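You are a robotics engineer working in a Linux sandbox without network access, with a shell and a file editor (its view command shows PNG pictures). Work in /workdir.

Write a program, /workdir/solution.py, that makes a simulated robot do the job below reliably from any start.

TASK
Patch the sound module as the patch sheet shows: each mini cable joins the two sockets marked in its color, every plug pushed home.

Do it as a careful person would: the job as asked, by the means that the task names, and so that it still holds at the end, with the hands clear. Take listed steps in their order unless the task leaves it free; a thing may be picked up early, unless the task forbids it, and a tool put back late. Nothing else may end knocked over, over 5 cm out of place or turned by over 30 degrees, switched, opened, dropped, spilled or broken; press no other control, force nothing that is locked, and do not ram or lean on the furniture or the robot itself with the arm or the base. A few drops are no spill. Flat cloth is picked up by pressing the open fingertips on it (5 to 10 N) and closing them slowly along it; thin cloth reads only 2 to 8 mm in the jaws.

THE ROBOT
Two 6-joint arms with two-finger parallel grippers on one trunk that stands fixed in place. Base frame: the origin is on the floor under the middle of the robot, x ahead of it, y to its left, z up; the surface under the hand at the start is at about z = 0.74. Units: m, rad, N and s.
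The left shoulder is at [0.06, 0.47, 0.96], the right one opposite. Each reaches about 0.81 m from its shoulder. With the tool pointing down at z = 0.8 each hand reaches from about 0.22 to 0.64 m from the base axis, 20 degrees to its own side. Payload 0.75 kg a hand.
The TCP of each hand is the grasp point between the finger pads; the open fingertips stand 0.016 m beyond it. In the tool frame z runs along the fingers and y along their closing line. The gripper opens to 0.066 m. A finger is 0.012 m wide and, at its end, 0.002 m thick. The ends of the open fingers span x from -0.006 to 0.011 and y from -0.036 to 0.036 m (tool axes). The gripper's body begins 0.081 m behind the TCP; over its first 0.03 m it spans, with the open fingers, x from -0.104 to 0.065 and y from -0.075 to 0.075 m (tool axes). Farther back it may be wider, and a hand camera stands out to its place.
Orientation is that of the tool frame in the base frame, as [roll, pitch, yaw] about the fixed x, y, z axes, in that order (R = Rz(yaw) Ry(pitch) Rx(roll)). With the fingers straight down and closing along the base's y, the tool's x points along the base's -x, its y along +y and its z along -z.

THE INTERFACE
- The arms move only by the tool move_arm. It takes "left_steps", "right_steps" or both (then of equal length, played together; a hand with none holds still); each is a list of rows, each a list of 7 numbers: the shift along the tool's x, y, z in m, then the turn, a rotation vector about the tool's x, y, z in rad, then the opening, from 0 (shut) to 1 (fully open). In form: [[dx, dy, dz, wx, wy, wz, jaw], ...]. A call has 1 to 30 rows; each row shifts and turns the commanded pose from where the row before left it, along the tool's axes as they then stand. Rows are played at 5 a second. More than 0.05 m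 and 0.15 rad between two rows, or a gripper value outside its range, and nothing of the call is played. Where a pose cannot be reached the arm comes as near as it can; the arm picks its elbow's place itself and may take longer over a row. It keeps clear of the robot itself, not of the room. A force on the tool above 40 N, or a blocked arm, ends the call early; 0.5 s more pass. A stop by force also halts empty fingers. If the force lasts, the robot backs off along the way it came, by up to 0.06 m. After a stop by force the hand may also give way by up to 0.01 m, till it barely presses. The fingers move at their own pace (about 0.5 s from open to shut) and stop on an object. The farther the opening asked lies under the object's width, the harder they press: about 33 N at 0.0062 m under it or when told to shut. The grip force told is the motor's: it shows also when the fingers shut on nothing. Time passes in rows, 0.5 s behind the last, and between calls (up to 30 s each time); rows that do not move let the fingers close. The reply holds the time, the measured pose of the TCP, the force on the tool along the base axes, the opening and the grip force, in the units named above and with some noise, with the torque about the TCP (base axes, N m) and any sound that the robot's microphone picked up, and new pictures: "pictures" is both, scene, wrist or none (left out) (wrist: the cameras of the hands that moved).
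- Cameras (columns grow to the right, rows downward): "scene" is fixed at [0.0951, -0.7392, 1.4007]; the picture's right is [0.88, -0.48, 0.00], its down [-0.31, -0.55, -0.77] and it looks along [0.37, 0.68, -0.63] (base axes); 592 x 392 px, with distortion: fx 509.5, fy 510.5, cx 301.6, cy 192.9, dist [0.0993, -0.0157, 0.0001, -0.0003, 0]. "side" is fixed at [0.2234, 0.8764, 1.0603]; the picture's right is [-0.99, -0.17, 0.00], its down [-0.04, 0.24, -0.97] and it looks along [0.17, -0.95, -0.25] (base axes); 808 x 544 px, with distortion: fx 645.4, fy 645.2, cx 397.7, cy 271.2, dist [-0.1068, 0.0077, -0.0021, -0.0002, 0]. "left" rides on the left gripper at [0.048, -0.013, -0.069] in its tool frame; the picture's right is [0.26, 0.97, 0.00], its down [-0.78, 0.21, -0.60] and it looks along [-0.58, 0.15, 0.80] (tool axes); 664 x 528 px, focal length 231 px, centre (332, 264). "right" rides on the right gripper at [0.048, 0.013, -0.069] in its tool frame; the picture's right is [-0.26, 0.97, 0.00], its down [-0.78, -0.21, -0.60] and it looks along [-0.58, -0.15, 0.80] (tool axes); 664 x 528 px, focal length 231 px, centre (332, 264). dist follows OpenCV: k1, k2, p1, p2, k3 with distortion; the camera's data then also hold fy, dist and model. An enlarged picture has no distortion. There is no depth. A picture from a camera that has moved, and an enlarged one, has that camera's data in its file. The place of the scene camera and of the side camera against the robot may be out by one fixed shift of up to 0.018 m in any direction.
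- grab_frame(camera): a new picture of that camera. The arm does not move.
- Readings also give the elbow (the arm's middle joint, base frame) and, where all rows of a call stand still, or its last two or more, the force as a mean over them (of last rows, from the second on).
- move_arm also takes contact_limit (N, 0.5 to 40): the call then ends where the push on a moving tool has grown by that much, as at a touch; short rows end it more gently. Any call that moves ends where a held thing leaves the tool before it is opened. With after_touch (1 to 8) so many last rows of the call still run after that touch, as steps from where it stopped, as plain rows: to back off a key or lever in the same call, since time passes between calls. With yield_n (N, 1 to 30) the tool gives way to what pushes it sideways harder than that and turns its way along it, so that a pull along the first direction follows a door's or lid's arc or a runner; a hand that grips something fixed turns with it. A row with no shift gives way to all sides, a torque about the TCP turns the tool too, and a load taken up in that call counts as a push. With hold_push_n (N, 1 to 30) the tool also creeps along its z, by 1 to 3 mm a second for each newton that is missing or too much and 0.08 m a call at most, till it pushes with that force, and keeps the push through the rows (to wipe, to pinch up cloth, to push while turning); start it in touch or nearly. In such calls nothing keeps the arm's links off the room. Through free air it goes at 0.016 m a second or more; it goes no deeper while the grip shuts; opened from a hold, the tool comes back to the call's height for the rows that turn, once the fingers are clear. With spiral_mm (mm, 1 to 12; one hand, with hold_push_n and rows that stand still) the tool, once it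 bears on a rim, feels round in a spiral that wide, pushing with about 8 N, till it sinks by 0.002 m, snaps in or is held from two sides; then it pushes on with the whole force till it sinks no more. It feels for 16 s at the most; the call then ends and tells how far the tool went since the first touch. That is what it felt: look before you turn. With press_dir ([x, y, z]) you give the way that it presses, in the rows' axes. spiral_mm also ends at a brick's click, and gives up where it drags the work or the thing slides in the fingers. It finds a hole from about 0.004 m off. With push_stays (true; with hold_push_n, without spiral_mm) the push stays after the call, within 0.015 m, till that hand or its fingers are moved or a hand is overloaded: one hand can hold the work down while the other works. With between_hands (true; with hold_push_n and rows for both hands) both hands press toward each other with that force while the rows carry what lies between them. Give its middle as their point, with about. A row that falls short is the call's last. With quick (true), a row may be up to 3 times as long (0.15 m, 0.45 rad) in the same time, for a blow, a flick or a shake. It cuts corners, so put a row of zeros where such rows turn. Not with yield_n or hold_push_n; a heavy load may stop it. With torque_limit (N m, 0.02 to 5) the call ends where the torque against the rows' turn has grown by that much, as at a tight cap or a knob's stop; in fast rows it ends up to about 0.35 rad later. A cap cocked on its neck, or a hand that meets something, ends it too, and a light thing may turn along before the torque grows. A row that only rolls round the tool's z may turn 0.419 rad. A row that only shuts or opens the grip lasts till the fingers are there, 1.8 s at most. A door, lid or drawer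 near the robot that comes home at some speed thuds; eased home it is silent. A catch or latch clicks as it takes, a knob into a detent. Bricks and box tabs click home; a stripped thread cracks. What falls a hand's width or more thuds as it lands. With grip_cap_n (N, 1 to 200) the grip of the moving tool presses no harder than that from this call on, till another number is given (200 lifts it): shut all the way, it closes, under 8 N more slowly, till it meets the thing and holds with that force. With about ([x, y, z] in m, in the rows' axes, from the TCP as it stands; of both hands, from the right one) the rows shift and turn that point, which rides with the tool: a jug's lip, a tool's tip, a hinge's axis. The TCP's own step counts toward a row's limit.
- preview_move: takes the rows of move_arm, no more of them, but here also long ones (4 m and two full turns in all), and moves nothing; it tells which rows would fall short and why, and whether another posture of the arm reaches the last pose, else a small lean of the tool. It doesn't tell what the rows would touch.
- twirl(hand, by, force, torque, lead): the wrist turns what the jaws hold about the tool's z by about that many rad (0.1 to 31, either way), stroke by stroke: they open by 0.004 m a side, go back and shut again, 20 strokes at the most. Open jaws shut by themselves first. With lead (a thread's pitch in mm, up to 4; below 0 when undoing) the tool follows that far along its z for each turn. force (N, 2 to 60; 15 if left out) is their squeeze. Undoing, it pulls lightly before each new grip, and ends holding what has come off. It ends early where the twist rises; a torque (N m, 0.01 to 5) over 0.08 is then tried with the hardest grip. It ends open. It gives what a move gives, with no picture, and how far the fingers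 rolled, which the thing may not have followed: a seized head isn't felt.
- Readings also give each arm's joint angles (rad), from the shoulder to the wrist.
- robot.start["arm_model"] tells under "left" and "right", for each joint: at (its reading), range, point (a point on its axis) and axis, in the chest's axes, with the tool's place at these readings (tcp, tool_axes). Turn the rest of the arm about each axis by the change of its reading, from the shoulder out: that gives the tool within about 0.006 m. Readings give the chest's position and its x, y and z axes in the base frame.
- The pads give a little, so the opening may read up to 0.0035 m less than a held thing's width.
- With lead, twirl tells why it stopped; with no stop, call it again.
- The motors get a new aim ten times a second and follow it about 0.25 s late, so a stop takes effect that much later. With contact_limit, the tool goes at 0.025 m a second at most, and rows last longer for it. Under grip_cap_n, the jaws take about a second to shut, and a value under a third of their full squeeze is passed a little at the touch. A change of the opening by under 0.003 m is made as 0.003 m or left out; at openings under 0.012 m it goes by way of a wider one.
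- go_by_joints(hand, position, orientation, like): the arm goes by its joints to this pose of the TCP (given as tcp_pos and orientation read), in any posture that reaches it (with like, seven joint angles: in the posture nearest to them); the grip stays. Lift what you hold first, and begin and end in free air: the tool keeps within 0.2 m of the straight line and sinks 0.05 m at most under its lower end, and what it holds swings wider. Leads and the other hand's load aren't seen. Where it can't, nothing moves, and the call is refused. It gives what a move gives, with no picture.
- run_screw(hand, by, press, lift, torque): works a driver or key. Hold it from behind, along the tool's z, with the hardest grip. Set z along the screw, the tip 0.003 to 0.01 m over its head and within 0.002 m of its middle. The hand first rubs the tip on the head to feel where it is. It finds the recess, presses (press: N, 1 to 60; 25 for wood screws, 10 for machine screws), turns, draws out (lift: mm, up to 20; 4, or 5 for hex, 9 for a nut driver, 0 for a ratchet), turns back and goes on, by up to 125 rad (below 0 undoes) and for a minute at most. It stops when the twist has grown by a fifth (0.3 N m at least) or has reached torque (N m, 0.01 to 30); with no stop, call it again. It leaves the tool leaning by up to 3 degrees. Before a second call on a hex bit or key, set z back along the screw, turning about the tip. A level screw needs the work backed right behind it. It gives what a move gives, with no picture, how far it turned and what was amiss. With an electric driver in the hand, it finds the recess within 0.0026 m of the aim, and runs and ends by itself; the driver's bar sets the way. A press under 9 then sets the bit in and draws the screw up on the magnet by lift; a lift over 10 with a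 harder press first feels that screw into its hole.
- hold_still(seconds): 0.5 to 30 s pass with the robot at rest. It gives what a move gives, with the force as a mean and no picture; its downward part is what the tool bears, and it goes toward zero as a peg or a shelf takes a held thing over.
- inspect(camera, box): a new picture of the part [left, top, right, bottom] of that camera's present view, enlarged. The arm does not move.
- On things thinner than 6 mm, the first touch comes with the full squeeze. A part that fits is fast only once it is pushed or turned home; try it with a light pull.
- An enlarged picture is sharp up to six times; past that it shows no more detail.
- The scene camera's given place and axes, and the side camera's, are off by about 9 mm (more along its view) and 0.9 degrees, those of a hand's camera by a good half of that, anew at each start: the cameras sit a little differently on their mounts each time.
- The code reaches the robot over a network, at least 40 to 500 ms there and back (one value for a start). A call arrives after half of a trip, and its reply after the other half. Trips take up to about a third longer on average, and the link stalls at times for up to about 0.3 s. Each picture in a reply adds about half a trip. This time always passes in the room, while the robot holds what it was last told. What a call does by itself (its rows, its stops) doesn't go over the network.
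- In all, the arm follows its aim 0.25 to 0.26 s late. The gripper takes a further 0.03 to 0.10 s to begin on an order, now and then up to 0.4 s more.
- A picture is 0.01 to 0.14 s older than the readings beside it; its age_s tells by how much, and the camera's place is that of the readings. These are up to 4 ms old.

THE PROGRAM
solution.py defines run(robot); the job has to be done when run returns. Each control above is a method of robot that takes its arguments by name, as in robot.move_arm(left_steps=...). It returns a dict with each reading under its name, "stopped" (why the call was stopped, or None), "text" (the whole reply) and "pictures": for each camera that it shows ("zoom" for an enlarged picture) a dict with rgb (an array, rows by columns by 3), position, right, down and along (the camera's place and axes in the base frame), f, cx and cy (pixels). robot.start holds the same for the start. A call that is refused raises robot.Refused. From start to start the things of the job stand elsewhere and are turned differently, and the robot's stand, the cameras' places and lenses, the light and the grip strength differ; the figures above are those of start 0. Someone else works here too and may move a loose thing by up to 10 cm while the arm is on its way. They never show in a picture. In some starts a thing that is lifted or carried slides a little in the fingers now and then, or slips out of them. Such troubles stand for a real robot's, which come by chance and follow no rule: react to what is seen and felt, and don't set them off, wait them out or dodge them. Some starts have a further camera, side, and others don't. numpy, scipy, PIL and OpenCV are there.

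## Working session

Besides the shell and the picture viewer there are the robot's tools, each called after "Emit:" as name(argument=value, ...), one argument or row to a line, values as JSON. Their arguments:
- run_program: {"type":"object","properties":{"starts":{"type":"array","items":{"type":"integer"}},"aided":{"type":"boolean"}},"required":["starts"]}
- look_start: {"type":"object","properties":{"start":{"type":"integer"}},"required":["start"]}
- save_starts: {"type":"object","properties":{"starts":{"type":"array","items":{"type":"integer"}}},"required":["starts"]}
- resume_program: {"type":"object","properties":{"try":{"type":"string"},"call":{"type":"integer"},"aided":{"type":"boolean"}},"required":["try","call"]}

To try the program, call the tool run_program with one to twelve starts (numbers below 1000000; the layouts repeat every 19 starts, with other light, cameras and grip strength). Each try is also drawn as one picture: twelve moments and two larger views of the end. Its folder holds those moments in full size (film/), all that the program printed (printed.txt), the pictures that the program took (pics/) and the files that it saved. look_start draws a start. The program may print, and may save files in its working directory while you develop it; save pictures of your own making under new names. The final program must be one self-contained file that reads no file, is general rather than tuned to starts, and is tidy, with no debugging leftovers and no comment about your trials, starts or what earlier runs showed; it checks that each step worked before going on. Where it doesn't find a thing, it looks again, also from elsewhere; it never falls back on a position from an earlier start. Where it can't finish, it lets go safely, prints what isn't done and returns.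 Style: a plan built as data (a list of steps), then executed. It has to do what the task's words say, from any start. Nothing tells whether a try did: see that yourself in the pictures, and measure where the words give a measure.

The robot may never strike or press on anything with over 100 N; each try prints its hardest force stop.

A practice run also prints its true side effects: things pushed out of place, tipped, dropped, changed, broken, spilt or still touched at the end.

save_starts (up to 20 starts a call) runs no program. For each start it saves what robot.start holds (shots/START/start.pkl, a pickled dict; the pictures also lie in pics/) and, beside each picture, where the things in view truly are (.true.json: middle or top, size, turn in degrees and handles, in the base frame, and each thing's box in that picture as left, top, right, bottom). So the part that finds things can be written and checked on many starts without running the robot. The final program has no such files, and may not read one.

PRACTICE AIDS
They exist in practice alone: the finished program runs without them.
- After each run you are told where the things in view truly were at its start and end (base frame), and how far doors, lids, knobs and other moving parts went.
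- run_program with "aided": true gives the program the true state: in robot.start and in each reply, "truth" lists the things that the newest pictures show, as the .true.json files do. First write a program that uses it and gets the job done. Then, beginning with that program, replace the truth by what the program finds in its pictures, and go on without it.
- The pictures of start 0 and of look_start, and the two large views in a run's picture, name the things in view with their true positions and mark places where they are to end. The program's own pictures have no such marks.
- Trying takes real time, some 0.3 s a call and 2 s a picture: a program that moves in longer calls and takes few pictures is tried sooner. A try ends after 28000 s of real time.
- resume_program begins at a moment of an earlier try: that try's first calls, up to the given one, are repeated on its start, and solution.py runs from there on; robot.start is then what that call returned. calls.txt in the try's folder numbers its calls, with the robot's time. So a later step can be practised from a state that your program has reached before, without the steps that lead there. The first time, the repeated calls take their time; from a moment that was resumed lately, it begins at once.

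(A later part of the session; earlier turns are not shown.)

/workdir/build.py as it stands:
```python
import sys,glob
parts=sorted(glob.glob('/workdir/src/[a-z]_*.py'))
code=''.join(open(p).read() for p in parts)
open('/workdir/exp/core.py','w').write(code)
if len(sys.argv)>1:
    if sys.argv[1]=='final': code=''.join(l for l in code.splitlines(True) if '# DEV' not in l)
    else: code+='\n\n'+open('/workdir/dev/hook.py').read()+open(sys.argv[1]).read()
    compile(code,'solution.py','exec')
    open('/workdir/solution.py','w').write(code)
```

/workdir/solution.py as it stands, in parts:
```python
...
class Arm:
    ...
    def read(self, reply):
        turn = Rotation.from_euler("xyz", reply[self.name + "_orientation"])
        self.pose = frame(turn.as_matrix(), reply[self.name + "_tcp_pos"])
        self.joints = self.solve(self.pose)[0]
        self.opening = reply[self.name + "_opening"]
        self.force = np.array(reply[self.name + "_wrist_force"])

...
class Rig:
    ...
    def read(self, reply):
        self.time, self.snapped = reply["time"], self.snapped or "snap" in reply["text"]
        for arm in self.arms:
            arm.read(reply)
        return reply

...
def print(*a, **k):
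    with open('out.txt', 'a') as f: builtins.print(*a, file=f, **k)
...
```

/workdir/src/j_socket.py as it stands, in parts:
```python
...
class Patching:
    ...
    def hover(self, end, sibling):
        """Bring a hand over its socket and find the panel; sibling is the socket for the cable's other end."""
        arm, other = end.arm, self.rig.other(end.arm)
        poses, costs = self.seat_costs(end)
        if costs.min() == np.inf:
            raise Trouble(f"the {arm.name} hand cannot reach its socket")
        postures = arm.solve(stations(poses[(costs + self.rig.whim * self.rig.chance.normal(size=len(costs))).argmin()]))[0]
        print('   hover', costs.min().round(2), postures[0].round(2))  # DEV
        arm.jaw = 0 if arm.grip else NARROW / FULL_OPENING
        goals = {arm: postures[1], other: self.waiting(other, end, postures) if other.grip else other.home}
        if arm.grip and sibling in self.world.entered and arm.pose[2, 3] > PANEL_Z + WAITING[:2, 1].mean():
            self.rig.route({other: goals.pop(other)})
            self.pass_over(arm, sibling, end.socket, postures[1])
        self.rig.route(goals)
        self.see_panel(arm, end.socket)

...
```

```bash
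cd /workdir; sed -i 's/PANEL_Z + WAITING\[:2, 1\].mean()/PANEL_Z + WAITING[1, 1]/' src/j_socket.py; python3 build.py final; wc -l solution.py; grep -n -i "dev\b\|print(\|debug\|trial\|start [0-9]\|layout\|open(\|pickle" solution.py; python3 -m pyflakes solution.py 2>&1 | head; python3 - <<'E'
import ast,re,collections
src=open('/workdir/solution.py').read(); t=ast.parse(src)
words=collections.Counter(re.findall(r'[A-Za-z_]\w*',src))
defs=[n.name for n in ast.walk(t) if isinstance(n,(ast.FunctionDef,ast.ClassDef))]
names=[x.id for n in t.body if isinstance(n,ast.Assign) for tg in n.targets for x in ast.walk(tg) if isinstance(x,ast.Name)]
attrs=[n.attr for n in ast.walk(t) if isinstance(n,ast.Attribute) and isinstance(n.ctx,ast.Store)]
loads={n.attr for n in ast.walk(t) if isinstance(n,ast.Attribute) and isinstance(n.ctx,ast.Load)}
print('once:',[d for d in defs+names if words[d]<2],'attrs never read:',set(attrs)-loads)
for f in ast.walk(t):
    if isinstance(f,ast.FunctionDef):
        st={n.id for n in ast.walk(f) if isinstance(n,ast.Name) and isinstance(n.ctx,ast.Store)}|{a.arg for a in f.args.args}
        ld={n.id for n in ast.walk(f) if isinstance(n,ast.Name) and isinstance(n.ctx,ast.Load)}
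        if st-ld-{'_','self'}: print(f.name,st-ld-{'_','self'})
print('longest',max(map(len,src.splitlines())), sum(len(l)>135 for l in src.splitlines()))
E
sed -n 1,12p solution.py; awk '/# -+ pictures|# -+ .*picture/{f=1} f' solution.py | sed -n 1,480p
```

```text
2321 solution.py
2297:                print(f"{step.subject}: {trouble}")
2311:            print("Not done: the module and its patch sheet could not be made out.")
2314:                print(f"Not done: the {colour} cable is not patched.")
python3.13: No module named pyflakes
once: ['run', 'OTHER'] attrs never read: set()
longest 142 6
import collections
import contextlib
import functools
import itertools
import re

import cv2
import numpy as np
from scipy.spatial.transform import Rotation

HANDS = ("left", "right")
OTHER = {"left": "right", "right": "left"}
# ------------------------------------------------------------------ pictures

# Colours as (log red/green, log blue/green).
COLOURS = {"green": (-0.29, -0.42), "yellow": (0.28, -1.12), "red": (1.0, -0.26),
           "purple": (0.38, 0.35), "blue": (-0.15, 0.19), "orange": (0.7, -0.9)}
CREAM = (0.1, -0.21)  # the panel's face
BACKGROUND = [(0.04, -0.05), (0.12, -0.22), (0.26, -0.48), (0.38, -0.62), (0.47, -0.5), (0.3, -0.25), (0, -0.25)]


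def sample(image, pixels):
    """The image's values at pixel positions of any array shape."""
    shape = pixels.shape[:-1]
    grid = np.clip(pixels, -1e4, 1e4).astype(np.float32).reshape(-1, shape[-1], 2)
    values = cv2.remap(image, grid[..., 0], grid[..., 1], cv2.INTER_LINEAR, borderMode=cv2.BORDER_REPLICATE)
    return values.reshape(shape + image.shape[2:])


def blur(image, sigma):
    return cv2.GaussianBlur(image.astype(np.float32), (0, 0), sigma)


def peaks(scores, offsets):
    """For each row of scores: the offset of its peak, between samples, and the peak's height."""
    k = np.clip(scores.argmax(1), 1, len(offsets) - 2)
    before, top, after = (scores[np.arange(len(k)), k + i] for i in (-1, 0, 1))
    part = np.clip(0.5 * (before - after) / np.minimum(before - 2 * top + after, -1e-9), -1, 1)
    return offsets[k] + part * (offsets[1] - offsets[0]), top


def colour_tables():
    """For each colour, a table from chroma (50 cells a unit, 0 in the middle) to likeness, 0 to 1."""
    chroma = np.stack(np.meshgrid(*[np.arange(-100, 101) / 50] * 2), -1)[:, :, None]
    gaps = {name: length(chroma - np.outer((0.8, 1, 1.2), colour)).min(2) for name, colour in COLOURS.items()}
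    background = length(chroma - BACKGROUND).min(2)
    rivals = {name: np.min([background] + [gaps[other] for other in gaps if other != name], 0) for name in gaps}
    return {name: np.clip(0.5 + 1.1 * (rivals[name] - gaps[name]) / (rivals[name] + gaps[name]), 0, 1).astype(np.float32)
            for name in gaps}


COLOUR_TABLES = colour_tables()


class Picture:
    """A hand camera's picture, with its pinhole model and its pose in the base frame."""

    def __init__(self, data):
        self.rgb, self.focus = data["rgb"], data["f"]
        self.centre = np.array([data["cx"], data["cy"]]) - 0.5
        self.size = np.array(self.rgb.shape[1::-1])
        axes = Rotation.from_matrix(np.transpose([data["right"], data["down"], data["along"]]))
        self.pose = frame(axes.as_matrix(), data["position"])
        self.smooth = blur(self.rgb, 0.8) + 12
        self.level = 0.5 * (self.smooth.min(2) + self.smooth.mean(2))
        self.hidden = np.zeros(self.level.shape, np.uint8)
        self.tint = 0.0  # the colour cast, as a chroma

    def pixel(self, points):
        return points[..., :2] / np.maximum(points[..., 2:], 1e-4) * self.focus + self.centre

    def ray(self, pixels):
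        slope = (pixels - self.centre) / self.focus
        return unit(np.concatenate([slope, np.ones_like(slope[..., :1])], -1))

    def slope(self, points, across):
        """How far points move across the picture, in given directions, per metre of their shift."""
        depth = points[:, 2:]
        return np.c_[across, -(across * points[:, :2]).sum(1, keepdims=True) / depth] * self.focus / depth

    def shows(self, pixels, border=1):
        return ((pixels >= border) & (pixels <= self.size - 1 - border)).all(-1)

    def hide(self, corners):
        """Mark what lies behind the hull of these points as hidden."""
        cv2.fillConvexPoly(self.hidden, cv2.convexHull(self.pixel(corners).round().astype(np.int32)), 1)

    def clear(self, pixels):
        return sample(self.hidden, pixels) == 0

    def chroma(self):
        return np.log(self.smooth[..., ::2] / self.smooth[..., 1:2]) - self.tint

    def likeness(self, colour):
        """How much each pixel looks like this colour, from 0 to 1."""
        return sample(COLOUR_TABLES[colour], 100 + 50 * self.chroma())


# ------------------------------------------- the panel, the sheet, the fingers

TABLE_Z, PANEL_Z = 0.74, 0.785
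SHEET_SLOPE, SHEET_FOOT, SHEET_TOP, SHEET_SIDE = 61 * DEG, -0.204, 0.097, 0.21
# Sockets as (row, column): row 0 is at the front, column 0 on the left.
SOCKETS = [(row, column) for row in range(3) for column in range(6) if row < 2 or column > 3]


def edge(start, end, light, count):
    """Rows of (point, tangent, direction to the light side) along a straight edge."""
    return np.c_[np.linspace(start, end, count), np.tile([*unit(np.subtract(end, start)), *light], (count, 1))]


def edge_pixels(picture, pose, edges):
    """Pixels of edge points, their normals in the picture, and pixels per metre across them."""
    points, tangents, light = edges[:, :3], edges[:, 3:6], edges[:, 6:]
    seen = picture.pixel(carry(pose, points))
    across = unit((picture.pixel(carry(pose, points + 1e-4 * tangents)) - seen)[:, ::-1] * (1, -1))
    scale = ((picture.pixel(carry(pose, points + 1e-4 * light)) - seen) * across).sum(1) * 1e4
    return seen, across * np.sign(scale)[:, None], abs(scale)


def fit_edges(picture, pose, edges, reaches, stiffness=(1e4,) * 3 + (1e2,) * 3, anchor=None):
    """Pull a rigid model's edges onto the picture's: its pose in the camera, hits and hit rate."""
    offsets = np.linspace(-1, 1, 25)
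    for reach in reaches:
        seen, across, scale = edge_pixels(picture, pose, edges)
        shown = picture.shows(seen, 4) & (carry(pose, edges[:, :3])[:, 2] > 0.02) & picture.clear(seen)
        if shown.sum() < 20:
            return pose, 0, 0
        points, seen, across = edges[shown, :3], seen[shown], across[shown]
        span = np.maximum(scale[shown] * reach, 2.5)
        line = seen[:, None] + across[:, None] * np.outer(span, offsets)[..., None]
        light, dark = (sample(picture.level, line + sign * across[:, None]) for sign in (1, -1))
        rise = (light - dark) / light.mean(1, keepdims=True)
        offset, strength = peaks(rise * (1 - 0.4 * offsets ** 2), offsets)
        found, sharp = seen + across * (offset * span)[:, None], strength > 0.08
        for narrowing in 0.7 ** np.arange(6):
            placed = carry(pose, points)
            miss = ((found - picture.pixel(placed)) * across).sum(1)
            slope = picture.slope(placed, across)
            weight = sharp / (1 + (miss / np.maximum(0.4, 0.5 * span * narrowing)) ** 2) ** 2
            pose = stepped(pose, np.c_[slope, np.cross(placed, slope)], miss, weight, stiffness, anchor)
    hits = sharp & (abs(miss) < 0.8)
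    return pose, hits.sum(), np.average(hits, weights=scale[shown].clip(1, 4000))


def stepped(pose, slopes, misses, weights, stiffness, anchor=None):
    """The pose after one least-squares step; a stiffness holds it toward the anchor."""
    drift = np.eye(4) if anchor is None else pose @ inverse(anchor)
    pull = slopes.T * weights
    step = np.linalg.solve(pull @ slopes + np.diag(stiffness),
                           pull @ misses - stiffness * np.r_[drift[:3, 3], rotation_vector(drift)])
    return frame(rotation(step[3:]), step[:3]) @ pose


class Board:
    """A light, flat face with the sockets as dark dots, column lines, headers and a border.

    Its frame has x along the columns, y to the left and z out of the face.
    """

    def __init__(self, pitch, radius, header, back, side):
        self.pitch, self.radius = np.array(pitch), radius
        self.dots = np.array([[(r - 1) * pitch[0], (2.5 - c) * pitch[1], 0] for r, c in SOCKETS])
        turns = about(Z, np.arange(16) * np.pi / 8)
        edges = [np.c_[dot + radius * turns[..., 0], turns[..., 1], turns[..., 0]] for dot in self.dots]
        front, rear = header + 0.004, back - 0.005
        for sign in (-1, 1):
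            for y in np.arange(-2, 3) * pitch[1] + sign * 0.0004:
                edges.append(edge((front, y, 0), (rear, y, 0), sign * Y, 10))
            edges.append(edge((front, sign * side, 0), (rear, sign * side, 0), -sign * Y, 20))
        for y in (np.arange(6) - 2.5) * pitch[1]:
            edges.append(edge((header, y - 0.4 * pitch[1], 0), (header, y + 0.4 * pitch[1], 0), X, 8))
        self.edges = np.vstack(edges + [edge((back, -0.95 * side, 0), (back, 0.95 * side, 0), -X, 30)])

    def dot(self, socket):
        return self.dots[SOCKETS.index(socket)]

    def fit(self, picture, pose):
        return fit_edges(picture, pose, self.edges, (0.003, 0.002, 0.001, 0.001))

    def dark_dots(self, picture, guess, spread):
        """Places in the guessed plane where the picture shows dots of the right size."""
        cell = self.radius / 6
        half = self.pitch * (1.6, 3.1) + spread
        x, y = np.meshgrid(*(np.arange(-h, h, cell / 2) for h in half), indexing="ij")
        pixels = picture.pixel(carry(guess, np.stack([x, y, 0 * x], -1)))
        flat = np.where(picture.shows(pixels), np.log(sample(picture.level, pixels)), 0)
        flat = blur(cv2.resize(flat, None, fx=0.5, fy=0.5, interpolation=cv2.INTER_AREA), 0.8)
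        cells = np.stack(np.indices(flat.shape)[::-1], -1)
        contrast = np.sort([sample(flat, cells + 8.5 * way) - sample(flat, cells + 4 * way)
                            for way in about(Z, np.arange(12) * np.pi / 6)[:, :2, 0]], 0).clip(None, 0.6)
        score = contrast[1] - 0.3 * (contrast[10] - contrast[1]) + 0.1 * contrast.mean(0).clip(0)
        tops = np.argwhere((score == cv2.dilate(score, np.ones((11, 11)))) & (score > 0.04))
        return (tops[np.argsort(-score[tuple(tops.T)])[:40]] + 0.25) * cell - half

    @staticmethod
    def pose_from_dots(picture, guess, dots, pixels):
        pose, dots, across = guess, np.repeat(dots, 2, 0), np.tile(np.eye(2), (len(dots), 1))
        for narrowing in 0.6 ** np.arange(8):
            placed = carry(pose, dots)
            metres = placed[:, 2] / picture.focus
            miss = ((np.repeat(pixels, 2, 0) - picture.pixel(placed)) * across).sum(1) * metres
            slope = picture.slope(placed, across) * metres[:, None]
            weight = 1 / (1 + (miss / (0.03 * narrowing + 0.001)) ** 2)
            pose = stepped(pose, np.c_[slope, np.cross(placed, slope)], miss, weight, (1e-3,) * 3 + (1e-4,) * 3, guess)
        return pose

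    def settle(self, picture, pose, pixels):
        """Fit the board from a rough pose: first to the nearest of the dots at these pixels, then to edges."""
        rays, eye = picture.ray(pixels) @ pose[:3, :3], inverse(pose)[:3, 3]
        gaps = length(self.dots[:, None] - eye + rays * eye[2] / rays[:, 2:])
        near = gaps.min(1, initial=1) < 0.011
        if near.sum() >= 4:
            pose = self.pose_from_dots(picture, pose, self.dots[near], pixels[gaps.argmin(1)[near]])
        return self.fit(picture, pose)

    def find(self, picture, guess, spread, marks=()):
        """The board's pose in the camera's frame, within spread of the guess, or None.

        marks are pairs of a point on the board and the colour that it has.
        """
        places = self.dark_dots(picture, guess, spread)
        pixels = picture.pixel(carry(guess, np.c_[places, np.zeros(len(places))]))
        seen, model = places @ (1, 1j), self.dots[:, :2] @ (1, 1j)
        matches = set()
        for a, b in itertools.permutations(seen, 2):
            twist = (b - a) / (1j * self.pitch[1])
            if abs(abs(twist) - 1) > 0.25 or abs(np.angle(twist)) > 0.45:
                continue
            for dot in model[abs(model - a) < 1.3 * spread]:
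                gaps = abs((a + twist * (model - dot))[:, None] - seen)
                near = gaps.min(1) < 0.005 + 0.05 * abs(model - dot)
                if near.sum() >= 3:
                    matches.add(tuple(np.where(near, gaps.argmin(1), -1)))
        steps = [step for step in (seen[:5, None] - model).ravel() if abs(step) < min(spread, 0.045)]
        starts = [guess @ shift((step.real, step.imag, 0)) for step in [0j] + steps[:5]]
        starts += [self.pose_from_dots(picture, guess, self.dots[match >= 0], pixels[match[match >= 0]])
                   for match in map(np.array, sorted(matches, key=lambda m: m.count(-1))[:4])]
        likeness = {colour: picture.likeness(colour) for _, colour in marks}

        def merit(fit):
            spots = [(picture.pixel(carry(fit[0], [point])), colour) for point, colour in marks]
            shares = [sample(likeness[colour], spot)[0] for spot, colour in spots if picture.shows(spot) & picture.clear(spot)]
            return fit[1] * fit[2] * (0.3 + np.mean(shares + [0.5]))

        def best_of(starts):
            return max([fit for start in starts for fit in (self.fit(picture, start), self.settle(picture, start, pixels))], key=merit)

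        best = best_of(starts)
        # The pattern repeats: where the guess is loose, the neighbouring readings must fit worse.
        for _ in range(4 if spread > 0.02 else 0):
            rival = best_of([best[0] @ shift([*step, 0]) for step in [(0, 1), (0, -1), (1, 0), (-1, 0)] * self.pitch])
            if merit(rival) <= merit(best):
                break
            best = rival
        as_guessed = length(carry(best[0], self.dots) - carry(guess, self.dots)).max() < 0.006
        return best[0] if best[1] >= (70 if spread > 0.02 else 30) and best[2] >= (0.25 if as_guessed else 0.45) else None


PANEL = Board((0.046, 0.048), 0.0061, header=-0.0761, back=0.073, side=0.1485)
SHEET = Board((0.0472, 0.0622), 0.0085, header=-0.0747, back=0.064, side=0.188)


def finger_edges(opening, sign):
    """The outline of one finger's end as the hand's camera sees it, in the tool frame."""
    edges = np.vstack([edge((0.0008, 0, 0.016), (0.0075, 0, 0.016), Z, 10),
                       edge((-0.0013, 0, 0.014), (-0.0062, 0, -0.014), -X, 12),
                       edge((0.0117, -0.0012, 0.010), (0.0155, 0.0042, -0.006), X + Y, 10)])
    edges[:, 1] += opening / 2
    return edges * np.tile((1, sign, 1), 3)


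def finger_corners(opening, sign):
    """Points whose hull is what one finger hides from the hand's camera."""
    corners = np.array([(-0.001, 0, 0.0165), (0.009, 0, 0.0165), (-0.013, 0, -0.052),
                        (0.023, 0.015, -0.038), (0, 0.04, -0.05)])
    return (corners + opening / 2 * Y) * (1, sign, 1)


def find_mount(pictures, mount, opening):
    """The camera's true pose in the tool frame, from where it sees the open fingertips before various backgrounds; or None."""
    edges = np.vstack([finger_edges(opening, sign) for sign in (-1, 1)])
    tool = inverse(mount)
    across = 2.5 * edge_pixels(pictures[0], tool, edges)[1]
    tries = np.transpose(combinations(*[np.linspace(-1, 1, 29)] * 3))
    shifts = tries * (0.015, 0.015, 0.027)
    pixels = pictures[0].pixel(carry(tool, edges[:, :3]) + shifts[:, None])
    rises = [(sample(picture.level, pixels + across) - sample(picture.level, pixels - across)) / np.median(picture.level)
             for picture in pictures]
    best = shift(shifts[(np.clip(rises, -0.1, 0.5).mean((0, 2)) - 0.04 * length(tries) ** 2).argmax()]) @ tool
    pose, _, rate = max((fit_edges(picture, best, edges, (0.0012, 0.001, 0.001), (1e4,) * 3 + (5e3,) * 3, tool)
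                         for picture in pictures), key=lambda fit: fit[2])
    return inverse(pose) if rate > 0.75 else None

# --------------------------------------------------------------------- plugs
# A plug's frame has its origin at the pin's tip and its z along the pin, away from the cable.

PIN, BARREL_END, PLUG_END = 0.014, 0.040, 0.050
PIN_RADIUS, BARREL_RADIUS = 0.00175, 0.0055
PLUG_MIDDLE = 0.027


def plug_frame(point, axis, back=0.0):
    """The frame of a plug whose axis passes through point, so far back from its tip."""
    return frame(aligning(Z, axis), point + back * axis)


def on_axis(plug, back):
    return plug[:3, 3] - np.multiply.outer(back, plug[:3, 2])


def near_rim(plug, eye):
    """The point of the barrel's front rim that is nearest to the eye."""
    middle = on_axis(plug, PIN)
    return middle + BARREL_RADIUS * np.cross(plug[:3, 2], unit(np.cross(eye - middle, plug[:3, 2])))


def plug_radius(back):
    return np.interp(back, (0, 0.0025, PIN, PIN + 1e-6, BARREL_END, BARREL_END + 1e-6, PLUG_END, PLUG_END + 1e-6),
                     (0.001, PIN_RADIUS, PIN_RADIUS, BARREL_RADIUS, BARREL_RADIUS, 0.0045, 0.0028, PIN_RADIUS))


# Points of a plug's outline: how far back they lie, their angle round the axis from its near side, which way is
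# outward (aside, ahead), and whether the plug's colour ends there.
BACKS, ROUND, ASIDE, AHEAD, COLOURED = np.transpose(
    [(back, sign * angle * DEG, sign * aside, ahead, coloured) for backs, angles, aside, ahead, coloured in (
        ([PIN + 2e-6], [25, 45, 62], 0, 1, 1),  # the front rim, against what is behind it
        ([PIN + 2e-6], [25, 45, 62], 0, 1, 0),  # its near arc, where the front face shows
        ([*np.linspace(0.0155, 0.0385, 9), 0.042, 0.045, 0.048], [90], 1, 0, 1),  # barrel and cone
        ([BARREL_END], [20, 45, 70], 0, -1, 0),  # the rear rim
        ([0.0035, 0.0065, 0.0095], [90], 1, 0, 0),  # the pin
        ([0.0012], [90], 1, 0.3, 0), ([0], [15, 45], 0, 1, 0))  # its tip
     for back in backs for angle in angles for sign in (-1, 1)])
RADII = plug_radius(BACKS)
WITHIN = np.r_[6:12, 6:len(BACKS)]  # the points within which the colour is looked for: the front face may be dark


def outline_pixels(picture, tips, axes):
    """The outline of a plug, or of each of a stack, and steps of a millimetre outward from it."""
    tips, axes = tips[..., None, :], axes[..., None, :]
    side = unit(np.cross(axes, tips))
    near, middles = np.cross(axes, side), tips - BACKS[:, None] * axes
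    far_arc = (AHEAD == 1) & ((COLOURED > 0) | (BACKS == 0)) & ((middles * axes).sum(-1) < 0)
    nearness = np.where(ASIDE, (RADII / abs((tips * near).sum(-1))).clip(0, 1), np.cos(ROUND) * np.where(far_arc, -1, 1))
    points = middles + RADII[:, None] * (np.sin(ROUND)[:, None] * side + nearness[..., None] * near)
    seen = picture.pixel(points)
    outward = unit(picture.pixel(points + 0.001 * (ASIDE[:, None] * side + AHEAD[:, None] * axes)) - seen)
    return seen, outward * 0.001 * picture.focus / length(middles)[..., None]


def contrast(picture, pixels, steps):
    """How unlike the picture is a step before and a step behind each pixel."""
    before, behind = sample(picture.smooth, pixels - steps), sample(picture.smooth, pixels + steps)
    return np.sqrt(2 * abs(before - behind).sum(-1) / (before + behind).sum(-1)).clip(0, 0.8)


def plug_merits(picture, likeness, tips, axes):
    """How well each of a stack of plugs agrees with the picture's edges and colours; about 1 for a true one."""
    seen, outward = outline_pixels(picture, tips, axes)
    pixel = 1 / np.median(length(outward))
    edges = sum(contrast(picture, seen, step * outward) for step in (max(0.12, 0.6 * pixel), max(0.4, 1.2 * pixel)))
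    gate = sample(likeness, seen - 2 * outward)[..., WITHIN] - sample(likeness, seen + 1.2 * outward)
    merits = np.where(COLOURED, 0.7 * gate + edges * (0.4 + 0.55 * gate.clip(0)), 0.65 * edges)
    return np.where(picture.shows(seen) & picture.clear(seen), merits, 0.4 + 0.45 * COLOURED).mean(-1)


def varied(plug, shifts, tilts):
    """Tips and axes of a plug whose middle is shifted and whose axis is tilted by these vectors."""
    axes = unit(plug[:3, 2] + tilts)
    return on_axis(plug, PLUG_MIDDLE) + shifts + PLUG_MIDDLE * axes, axes


def search_plug(picture, likeness, plug, ranges):
    """The plug near a guess that agrees best with the picture, found by differential evolution, and its merit.

    ranges are three vectors by which the guess may be shifted and two by which it may be tilted.
    """
    def placed(tries):
        return varied(plug, tries[..., :3] @ ranges[:3], tries[..., 3:] @ ranges[3:])

    def merits(tries):
        return plug_merits(picture, likeness, *placed(tries)) - 0.03 * length(tries) ** 2

    chance, crowd = np.random.default_rng(0), 100
    tries = chance.uniform(-1, 1, (8 * crowd, 5))
    scores = merits(tries)
    tries, scores = tries[np.argsort(-scores)[:crowd]], np.sort(scores)[::-1][:crowd]
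    for _ in range(36):
        a, b, leader = chance.integers([[crowd], [crowd], [crowd // 6]], size=(3, crowd))
        rivals = tries + chance.uniform(0.3, 0.9, (crowd, 1)) * (tries[np.argsort(-scores)[leader]] - tries + tries[a] - tries[b])
        rival_scores = merits(rivals)
        tries, scores = np.where((rival_scores > scores)[:, None], rivals, tries), np.maximum(rival_scores, scores)
    return plug_frame(*placed(tries[scores.argmax()])), scores.max()


def find_tip(picture, plug):
    """The pixel of the middle of the pin's tip, from its chamfered outline; None unless that is plain to see."""
    axis, side = plug[:3, 2], unit(np.cross(plug[:3, 2], plug[:3, 3]))
    near = np.cross(axis, side)
    backs, signs = combinations(np.array([0.0004, 0.001, 0.0016, 0.0022, 0.003]), (-1, 1))
    points = np.vstack([on_axis(plug, backs) + np.outer(signs * plug_radius(backs), side),
                        plug[:3, 3] + np.outer((-0.0005, 0, 0.0005), side) + 0.0009 * np.sign(plug[:3, 3] @ axis) * near])
    steps = 0.0003 * np.vstack([np.outer(signs, side) + 0.3 * axis, [axis] * 3])
    onward, aside = np.linspace(-0.0016, 0.0016, 17), np.linspace(-0.0008, 0.0008, 9)
    points = points + np.outer(onward, axis)[:, None, None] + np.outer(aside, side)[:, None]
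    scores = contrast(picture, picture.pixel(points), picture.pixel(points + steps) - picture.pixel(points)).clip(0, 0.6).mean(2)
    (onward,), (strength,) = peaks(scores.max(1)[None], onward)
    (aside,), _ = peaks(scores.max(0)[None], aside)
    seen = picture.pixel(plug[:3, 3] + onward * axis + aside * side)
    return seen if strength > 0.35 and abs(onward) < 0.0013 and picture.shows(seen, 3) else None


def refined(picture, plug, whole):
    """A plug that is nearly right, pulled onto the edges nearest to its outline; whole means that its tip shows."""
    def placed(step):
        return varied(plug, 0.0015 * step[:3], 0.03 * plug[:3, :2] @ step[3:])

    step, offsets = np.zeros(5), np.linspace(-1, 1, 21)
    for _ in range(2):
        seen, outward = outline_pixels(picture, *placed(step))
        scale, outward = length(outward).mean(), unit(outward)
        span, noise = max(0.6 * scale, 2), 0.25 + 0.05 * scale
        lines = seen[:, None] + outward[:, None] * span * offsets[:, None]
        offset, strength = peaks(contrast(picture, lines, outward[:, None] * max(0.05 * scale, 0.7)) * (1 - 0.3 * offsets ** 2), offsets)
        found = seen + outward * (offset * span)[:, None]
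        usable = picture.shows(seen, 3) & picture.clear(seen) & (strength > 0.15) & (BACKS > (0.002 if whole else 0.008))
        tip = find_tip(picture, plug_frame(*placed(step))) if whole and scale > 2 else None

        def misses(step):
            across = ((outline_pixels(picture, *placed(step))[0] - found) * outward).sum(1)
            return np.r_[across / noise, (0, 0) if tip is None else (picture.pixel(placed(step)[0]) - tip) / noise, step]

        for width in (4, 2.5, 1.5):
            miss = misses(step)
            slopes = np.transpose([100 * (misses(step + nudge) - miss) for nudge in np.eye(5) / 100])
            pull = slopes.T * np.r_[usable * (0.12 + 0.18 * COLOURED) / (1 + (miss[:-7] / width) ** 2) ** 2, 0.6, 0.6, np.ones(5)]
            step = step - np.linalg.solve(pull @ slopes, pull @ miss)
    return plug_frame(*placed(step))


def softened(picture, likeness, plug):
    """A colour's likeness, blurred to suit a plug's distance. Deep shade may be of any colour."""
    shade = 0.5 * np.clip((45 - picture.level) / 20, 0, 1)
    return blur(np.maximum(likeness, shade), 0.0005 * picture.focus / length(plug[:3, 3]))


def fit_plug(picture, likeness, plug, ranges, whole=True):
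    """A plug's frame in the camera and its merit, searched for around a guess."""
    plug, merit = search_plug(picture, softened(picture, likeness, plug), plug, ranges)
    return refined(picture, plug, whole), merit


def view_ranges(plug, depth, tilt):
    """Search ranges for a plug whose place in the picture is known better than its depth and its tilt."""
    sight = unit(on_axis(plug, PLUG_MIDDLE))
    side = unit(np.cross(plug[:3, 2], sight))
    return np.array([0.003 * side, 0.007 * np.cross(side, sight), depth * sight, 0.25 * side, tilt * np.cross(side, plug[:3, 2])])


@functools.cache
def plug_template(angle, cell):
    """Weights that reward a plug's colour on its body and punish it around; centred on its middle."""
    half = int(0.034 / cell) + 1
    x, y = (np.indices((6 * half + 3,) * 2) - (3 * half + 1)) * cell / 3
    back = PLUG_MIDDLE - x * np.cos(angle) - y * np.sin(angle)
    aside = abs(y * np.cos(angle) - x * np.sin(angle))
    body = (back > PIN) & (back < 0.058) & (aside < plug_radius(back))
    around = (back > 0.005) & (back < 0.058) & (aside < 0.0095) & ((back < PIN - 0.001) | (aside > plug_radius(back) + 0.001))
    weights = (body / body.sum() - around / around.sum()).astype(np.float32)
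    return 9 * cv2.resize(weights, (2 * half + 1,) * 2, interpolation=cv2.INTER_AREA)


def spot_plugs(picture, likeness, plane, spread, swing, scales):
    """Rough frames of plug-shaped patches in a plane, the likeliest first.

    They lie within spread of the plane's origin and point within swing of its x.
    """
    cell = 0.0014
    axis = np.arange(-spread - 0.035, spread + 0.035, cell)
    x, y = np.meshgrid(axis, axis, indexing="ij")
    points = carry(plane, np.stack([x, y, 0 * x], -1))
    pixels = picture.pixel(points)
    soft = blur(likeness, max(0.3, 0.4 * cell * picture.focus / length(plane[:3, 3])))
    flat = sample(soft, pixels) * picture.shows(pixels) * (np.hypot(x, y) < spread + 0.035)
    rows, columns = np.nonzero(blur(flat, 2) > 0.55)
    if not len(rows):
        return []
    window = np.s_[max(0, rows.min() - 25):rows.max() + 25, max(0, columns.min() - 25):columns.max() + 25]
    flat, points = flat[window], points[window]
    angles = np.arange(-swing, swing + 0.01, 12 * DEG)
    kinds = list(itertools.product(angles, scales))
    scores = np.array([cv2.filter2D(flat, -1, plug_template(angle, cell / scale)) for angle, scale in kinds])
```

```bash
cd /workdir; sed -i '/^OTHER = /d' src/a_geometry.py; sed -n '/^def spot_plugs/,$p' src/e_plug.py | sed -n 20,80p; grep -v "# DEV" src/h_survey.py
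```

```text
    scores = np.array([cv2.filter2D(flat, -1, plug_template(angle, cell / scale)) for angle, scale in kinds])
    best = scores.max(0)
    tops = np.argwhere((best == cv2.dilate(best, np.ones((13, 13)))) & (best > 0.33))
    plugs = []
    for i, j in tops[np.argsort(-best[tuple(tops.T)])[:4]]:
        angle, scale = kinds[scores[:, i, j].argmax()]
        plugs.append(plug_frame(points[i, j] / scale, plane[:3, :3] @ about(Z, angle)[:, 0], PLUG_MIDDLE))
    return plugs



# ------------------------------------------------------------- finding things

def levelled(camera, board, slope=0.0):
    """A board's pose in the base frame, with the tilt error of the camera's pose taken out."""
    seen = camera @ board
    up = seen[:3, :3] @ (np.sin(slope), 0, np.cos(slope))
    return shift(camera[:3, 3]) @ frame(aligning(up, Z)) @ shift(-camera[:3, 3]) @ seen


def warm_cast(picture, panel):
    """How much warmer than its own cream the panel looks. Glare makes it look cooler, so that is not counted."""
    face = sample(picture.chroma() + picture.tint, picture.pixel(carry(panel, PANEL.dots + (0.012, 0.015, 0))))
    return 0.85 * np.clip(np.median(face, 0) - CREAM, (0, -0.2), (0.2, 0))


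# How a plug is searched for: how far it may be turned in its expected plane and tilted out of it, how much nearer
# it may be than that plane, and the least merit that convinces.
Search = collections.namedtuple("Search", "swing tilt scales merit")
LYING_ANYWHERE, LYING_NEAR = Search(np.pi, 0.12, (1, 1.2), 0.8), Search(36 * DEG, 0.04, (0.85, 1, 1.18), 0.74)
HANGING_ANYWHERE = Search(72 * DEG, 0.5, (0.5, 0.64, 0.8, 1, 1.25, 1.55), 0.76)
HANGING_NEAR = Search(36 * DEG, 0.4, (0.85, 1, 1.18), 0.84)
# Where a loose cable is looked for, in the panel's frame and on both sides: beside the module first, then around it and on it.
SPOTS = [(-0.05, 0.3), (-0.15, 0.2), (-0.15, 0.04), (0.08, 0.27), (-0.14, 0.42), (-0.22, 0.31), (0.03, 0.45), (0, 0.08),
         (0, 0.2), (-0.24, 0.11)]


def plugs_in(picture, colour, plane, spread, search):
    """Plugs of a colour in a picture, as frames in the base frame, the most convincing first."""
    likeness, plane = picture.likeness(colour), inverse(picture.pose) @ plane
    fits = [fit_plug(picture, likeness, plug, view_ranges(plug, 0.2 * length(plug[:3, 3]), search.tilt))
            for plug in spot_plugs(picture, likeness, plane, spread, search.swing, search.scales)]
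    least = max([search.merit] + [merit - 0.2 for _, merit in fits])
    return [picture.pose @ plug for plug, merit in sorted(fits, key=lambda fit: -fit[1]) if merit > least]


class Survey:
    """Finds the module, the sheet and the loose cables with the hands' cameras."""

    def __init__(self, rig):
        self.rig, self.world, self.arms = rig, rig.world, rig.arms
        self.lying = {}

    def view(self, arm, target, distance, pitch=0.0):
        """Joints that point the hand at a target from a distance, near the wished pitch."""
        turns, tilts, rolls, ways = combinations(np.arange(-90, 91, 15) * DEG, np.arange(-15, 46, 7.5) * DEG,
                                                 np.arange(-90, 91, 30) * DEG, distance * np.array([1, 1.2, 1.45]))
        poses = frame(attitude(turns, pitch + tilts, rolls), target) @ shift(np.outer(-ways, Z) - 0.02 * X)
        wished = attitude(0, pitch)
        costs = 3 * length(poses[:, :3, 2] - wished[:, 2]) + length(poses[:, :3, 0] - wished[:, 0]) + 2 * ways / distance
        return self.rig.cheapest(arm, poses, costs, "a view", room=0.06)

    def find_module(self):
        """Find the panel from above, and see where each camera sits on its hand."""
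        guess, panels, unseen = shift((0.43, 0, PANEL_Z)), [], list(self.arms)
        for pitch, x in ((8, 0.32), (-5, 0.3), (25, 0.34), (15, 0.26)):
            self.rig.route({arm: arm.solve(frame(attitude(0, pitch * DEG), (x, 0.13 * arm.side, 1.1)))[0]
                            for arm in self.arms})
            for arm in self.arms:
                picture = self.rig.look(arm)
                mount = find_mount([picture, arm.lens], arm.mount, arm.opening) if arm in unseen else None
                if mount is not None:
                    arm.mount = mount
                    unseen.remove(arm)
                camera = arm.pose @ arm.mount
                panel = PANEL.find(picture, inverse(camera) @ guess, 0.17)
                if panel is not None:
                    panels.append(levelled(camera, panel))
                    arm.tint = warm_cast(picture, panel)
            if len(panels) >= 2 and not unseen:
                break
        if unseen or not panels or np.ptp(panels, axis=0)[:3, 3].max() > 0.06:
            raise Trouble("the module was not seen clearly")
        self.world.place_panel(panels)

    def find_panel(self, picture, spread):
        """The panel's pose in the camera, or None; the plugs that are home help to tell the columns apart."""
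        marks = [(PANEL.dot(seated) + 0.014 * Z, self.world.entered[seated]) for seated in self.world.seated]
        guesses = frame(about(X, np.array([0, 4, -4]) * DEG)) @ inverse(picture.pose) @ self.world.panel
        sightings = (PANEL.find(picture, guess, spread, marks) for guess in guesses)
        return next((seen for seen in sightings if seen is not None), None)

    def overviews(self, spread):
        """From each hand's home, a picture of the module and the panel's pose in it, or None."""
        self.rig.route({arm: arm.home for arm in self.arms})
        pictures = [self.rig.look(arm, self.world.panel[:3, 3], 0.31 + spread) for arm in self.arms]
        return [(picture, self.find_panel(picture, spread)) for picture in pictures]

    def check_module(self):
        """Note the module's new place, if both hands see that it has been moved."""
        panels = [levelled(picture.pose, seen) for picture, seen in self.overviews(0.15) if seen is not None]
        moves = [(panel - self.world.panel)[:2, 3] for panel in panels]
        if len(moves) == 2 and length(moves[0] - moves[1]) < 0.035 and length(np.mean(moves, 0)) > 0.02:
            self.world.place_panel(panels)

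    def read_sheet(self):
        """Find the sheet behind the module and read which sockets each colour joins."""
        guess = frame(about(Y, -SHEET_SLOPE), self.world.panel[:3, 3] + (0.22, 0, 0.135))
        self.world.sheet = guess @ shift(0.04 * Z)
        for arm in sorted(self.arms, key=lambda arm: -arm.side * guess[1, 3]) * 2:
            other = self.rig.other(arm)
            self.rig.route({arm: self.view(arm, guess[:3, 3], 0.36, 60 * DEG), other: other.home})
            picture = self.rig.look(arm, guess[:3, 3] - 0.02 * Z, 0.46)
            sheet = SHEET.find(picture, inverse(picture.pose) @ guess, 0.13)
            if sheet is None:
                continue
            guess = levelled(picture.pose, sheet, SHEET_SLOPE)
            guess[2, 3] = TABLE_Z - SHEET_FOOT * np.sin(SHEET_SLOPE)
            self.world.sheet = guess
            discs = picture.pixel(carry(sheet, SHEET.dots[:, None] + 0.004 * about(Z, np.arange(6))[..., 0]))
            if not (picture.shows(discs) & picture.clear(discs)).all():
                continue
            shares = {colour: sample(picture.likeness(colour), discs).mean(1) for colour in COLOURS}
            wiring = {colour: [socket for socket, part in zip(SOCKETS, share) if part > 0.6]
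                      for colour, share in shares.items() if share.max() > 0.6}
            if wiring and all(len(sockets) == 2 for sockets in wiring.values()):
                self.world.wiring = wiring
                return
        raise Trouble("the patch sheet could not be read")

    def beside(self, x, y):
        """Two places on the table, to the left and to the right of the module's middle, and not too near the robot."""
        places = carry(self.world.panel, [(x, side * y, TABLE_Z - PANEL_Z) for side in SIDE.values()])
        return list(places.clip((0.27, -1, 0)))

    def lenient(self, search):
        """A search that is more easily convinced after trouble: plugs that touch each other show badly."""
        return search._replace(merit=search.merit - 0.11 * self.rig.whim)

    def note_plugs(self, picture, colour, place, spread):
        """The loose plugs of a colour that lie around a place; remembers where they are."""
        plane, eye = shift([*place[:2], TABLE_Z + 0.008]), picture.pose[:3, 3]
        plugs = plugs_in(picture, colour, plane, spread, self.lenient(LYING_ANYWHERE))
        # A loose plug lies low, unless it lies on the module; and it is not the one that stands in a socket.
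        plugs = [plug for plug in plugs if plug[2, 3] < PANEL_Z or self.world.over_module(on_axis(plug, PLUG_MIDDLE), 0.01)]
        for socket in set(self.world.wiring[colour]) & set(self.world.entered):
            standing = self.world.socket(socket) + 0.015 * Z
            plugs = [plug for plug in plugs if length(np.cross(unit(on_axis(plug, PLUG_MIDDLE) - eye), standing - eye)) > 0.025]
        if plugs:
            self.lying[colour] = np.mean([on_axis(plug, PLUG_MIDDLE) for plug in plugs[:2]], 0)
        return plugs[:2]

    def find_cables(self):
        """Look at the table on both sides of the module and note where the plugs lie."""
        for x in (-0.05, -0.17):
            missing = [colour for colour in self.world.wiring if colour not in self.lying]
            if not missing:
                return
            places = dict(zip(self.arms, self.beside(x, 0.3)))
            self.rig.route({arm: self.view(arm, place, 0.3, 5 * DEG) for arm, place in places.items()})
            for arm, place in places.items():
                picture = self.rig.look(arm, place, 0.46)
                for colour in missing:
                    self.note_plugs(picture, colour, place, 0.24)

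    def search(self, colour):
        """Look for a cable where it fell or last lay, then all around; yields pictures and the plugs in them."""
        known = [self.rig.dropped.pop(colour, None), self.lying.get(colour)]
        for place in [place for place in known if place is not None] + [place for spot in SPOTS for place in self.beside(*spot)]:
            place = np.array([*place[:2], TABLE_Z])
            arm = min(self.arms, key=lambda arm: length(place - arm.shoulder))
            other = self.rig.other(arm)
            arm.jaw, other.jaw, arm.grip, other.grip = 1.0, 1.0, None, None
            self.rig.route({arm: self.view(arm, place, 0.22 if self.world.over_module(place, 0.03) else 0.15), other: other.home})
            picture = self.rig.look(arm, place, 0.26)
            plugs = self.note_plugs(picture, colour, place, 0.16)
            if plugs:
                yield picture, plugs
```

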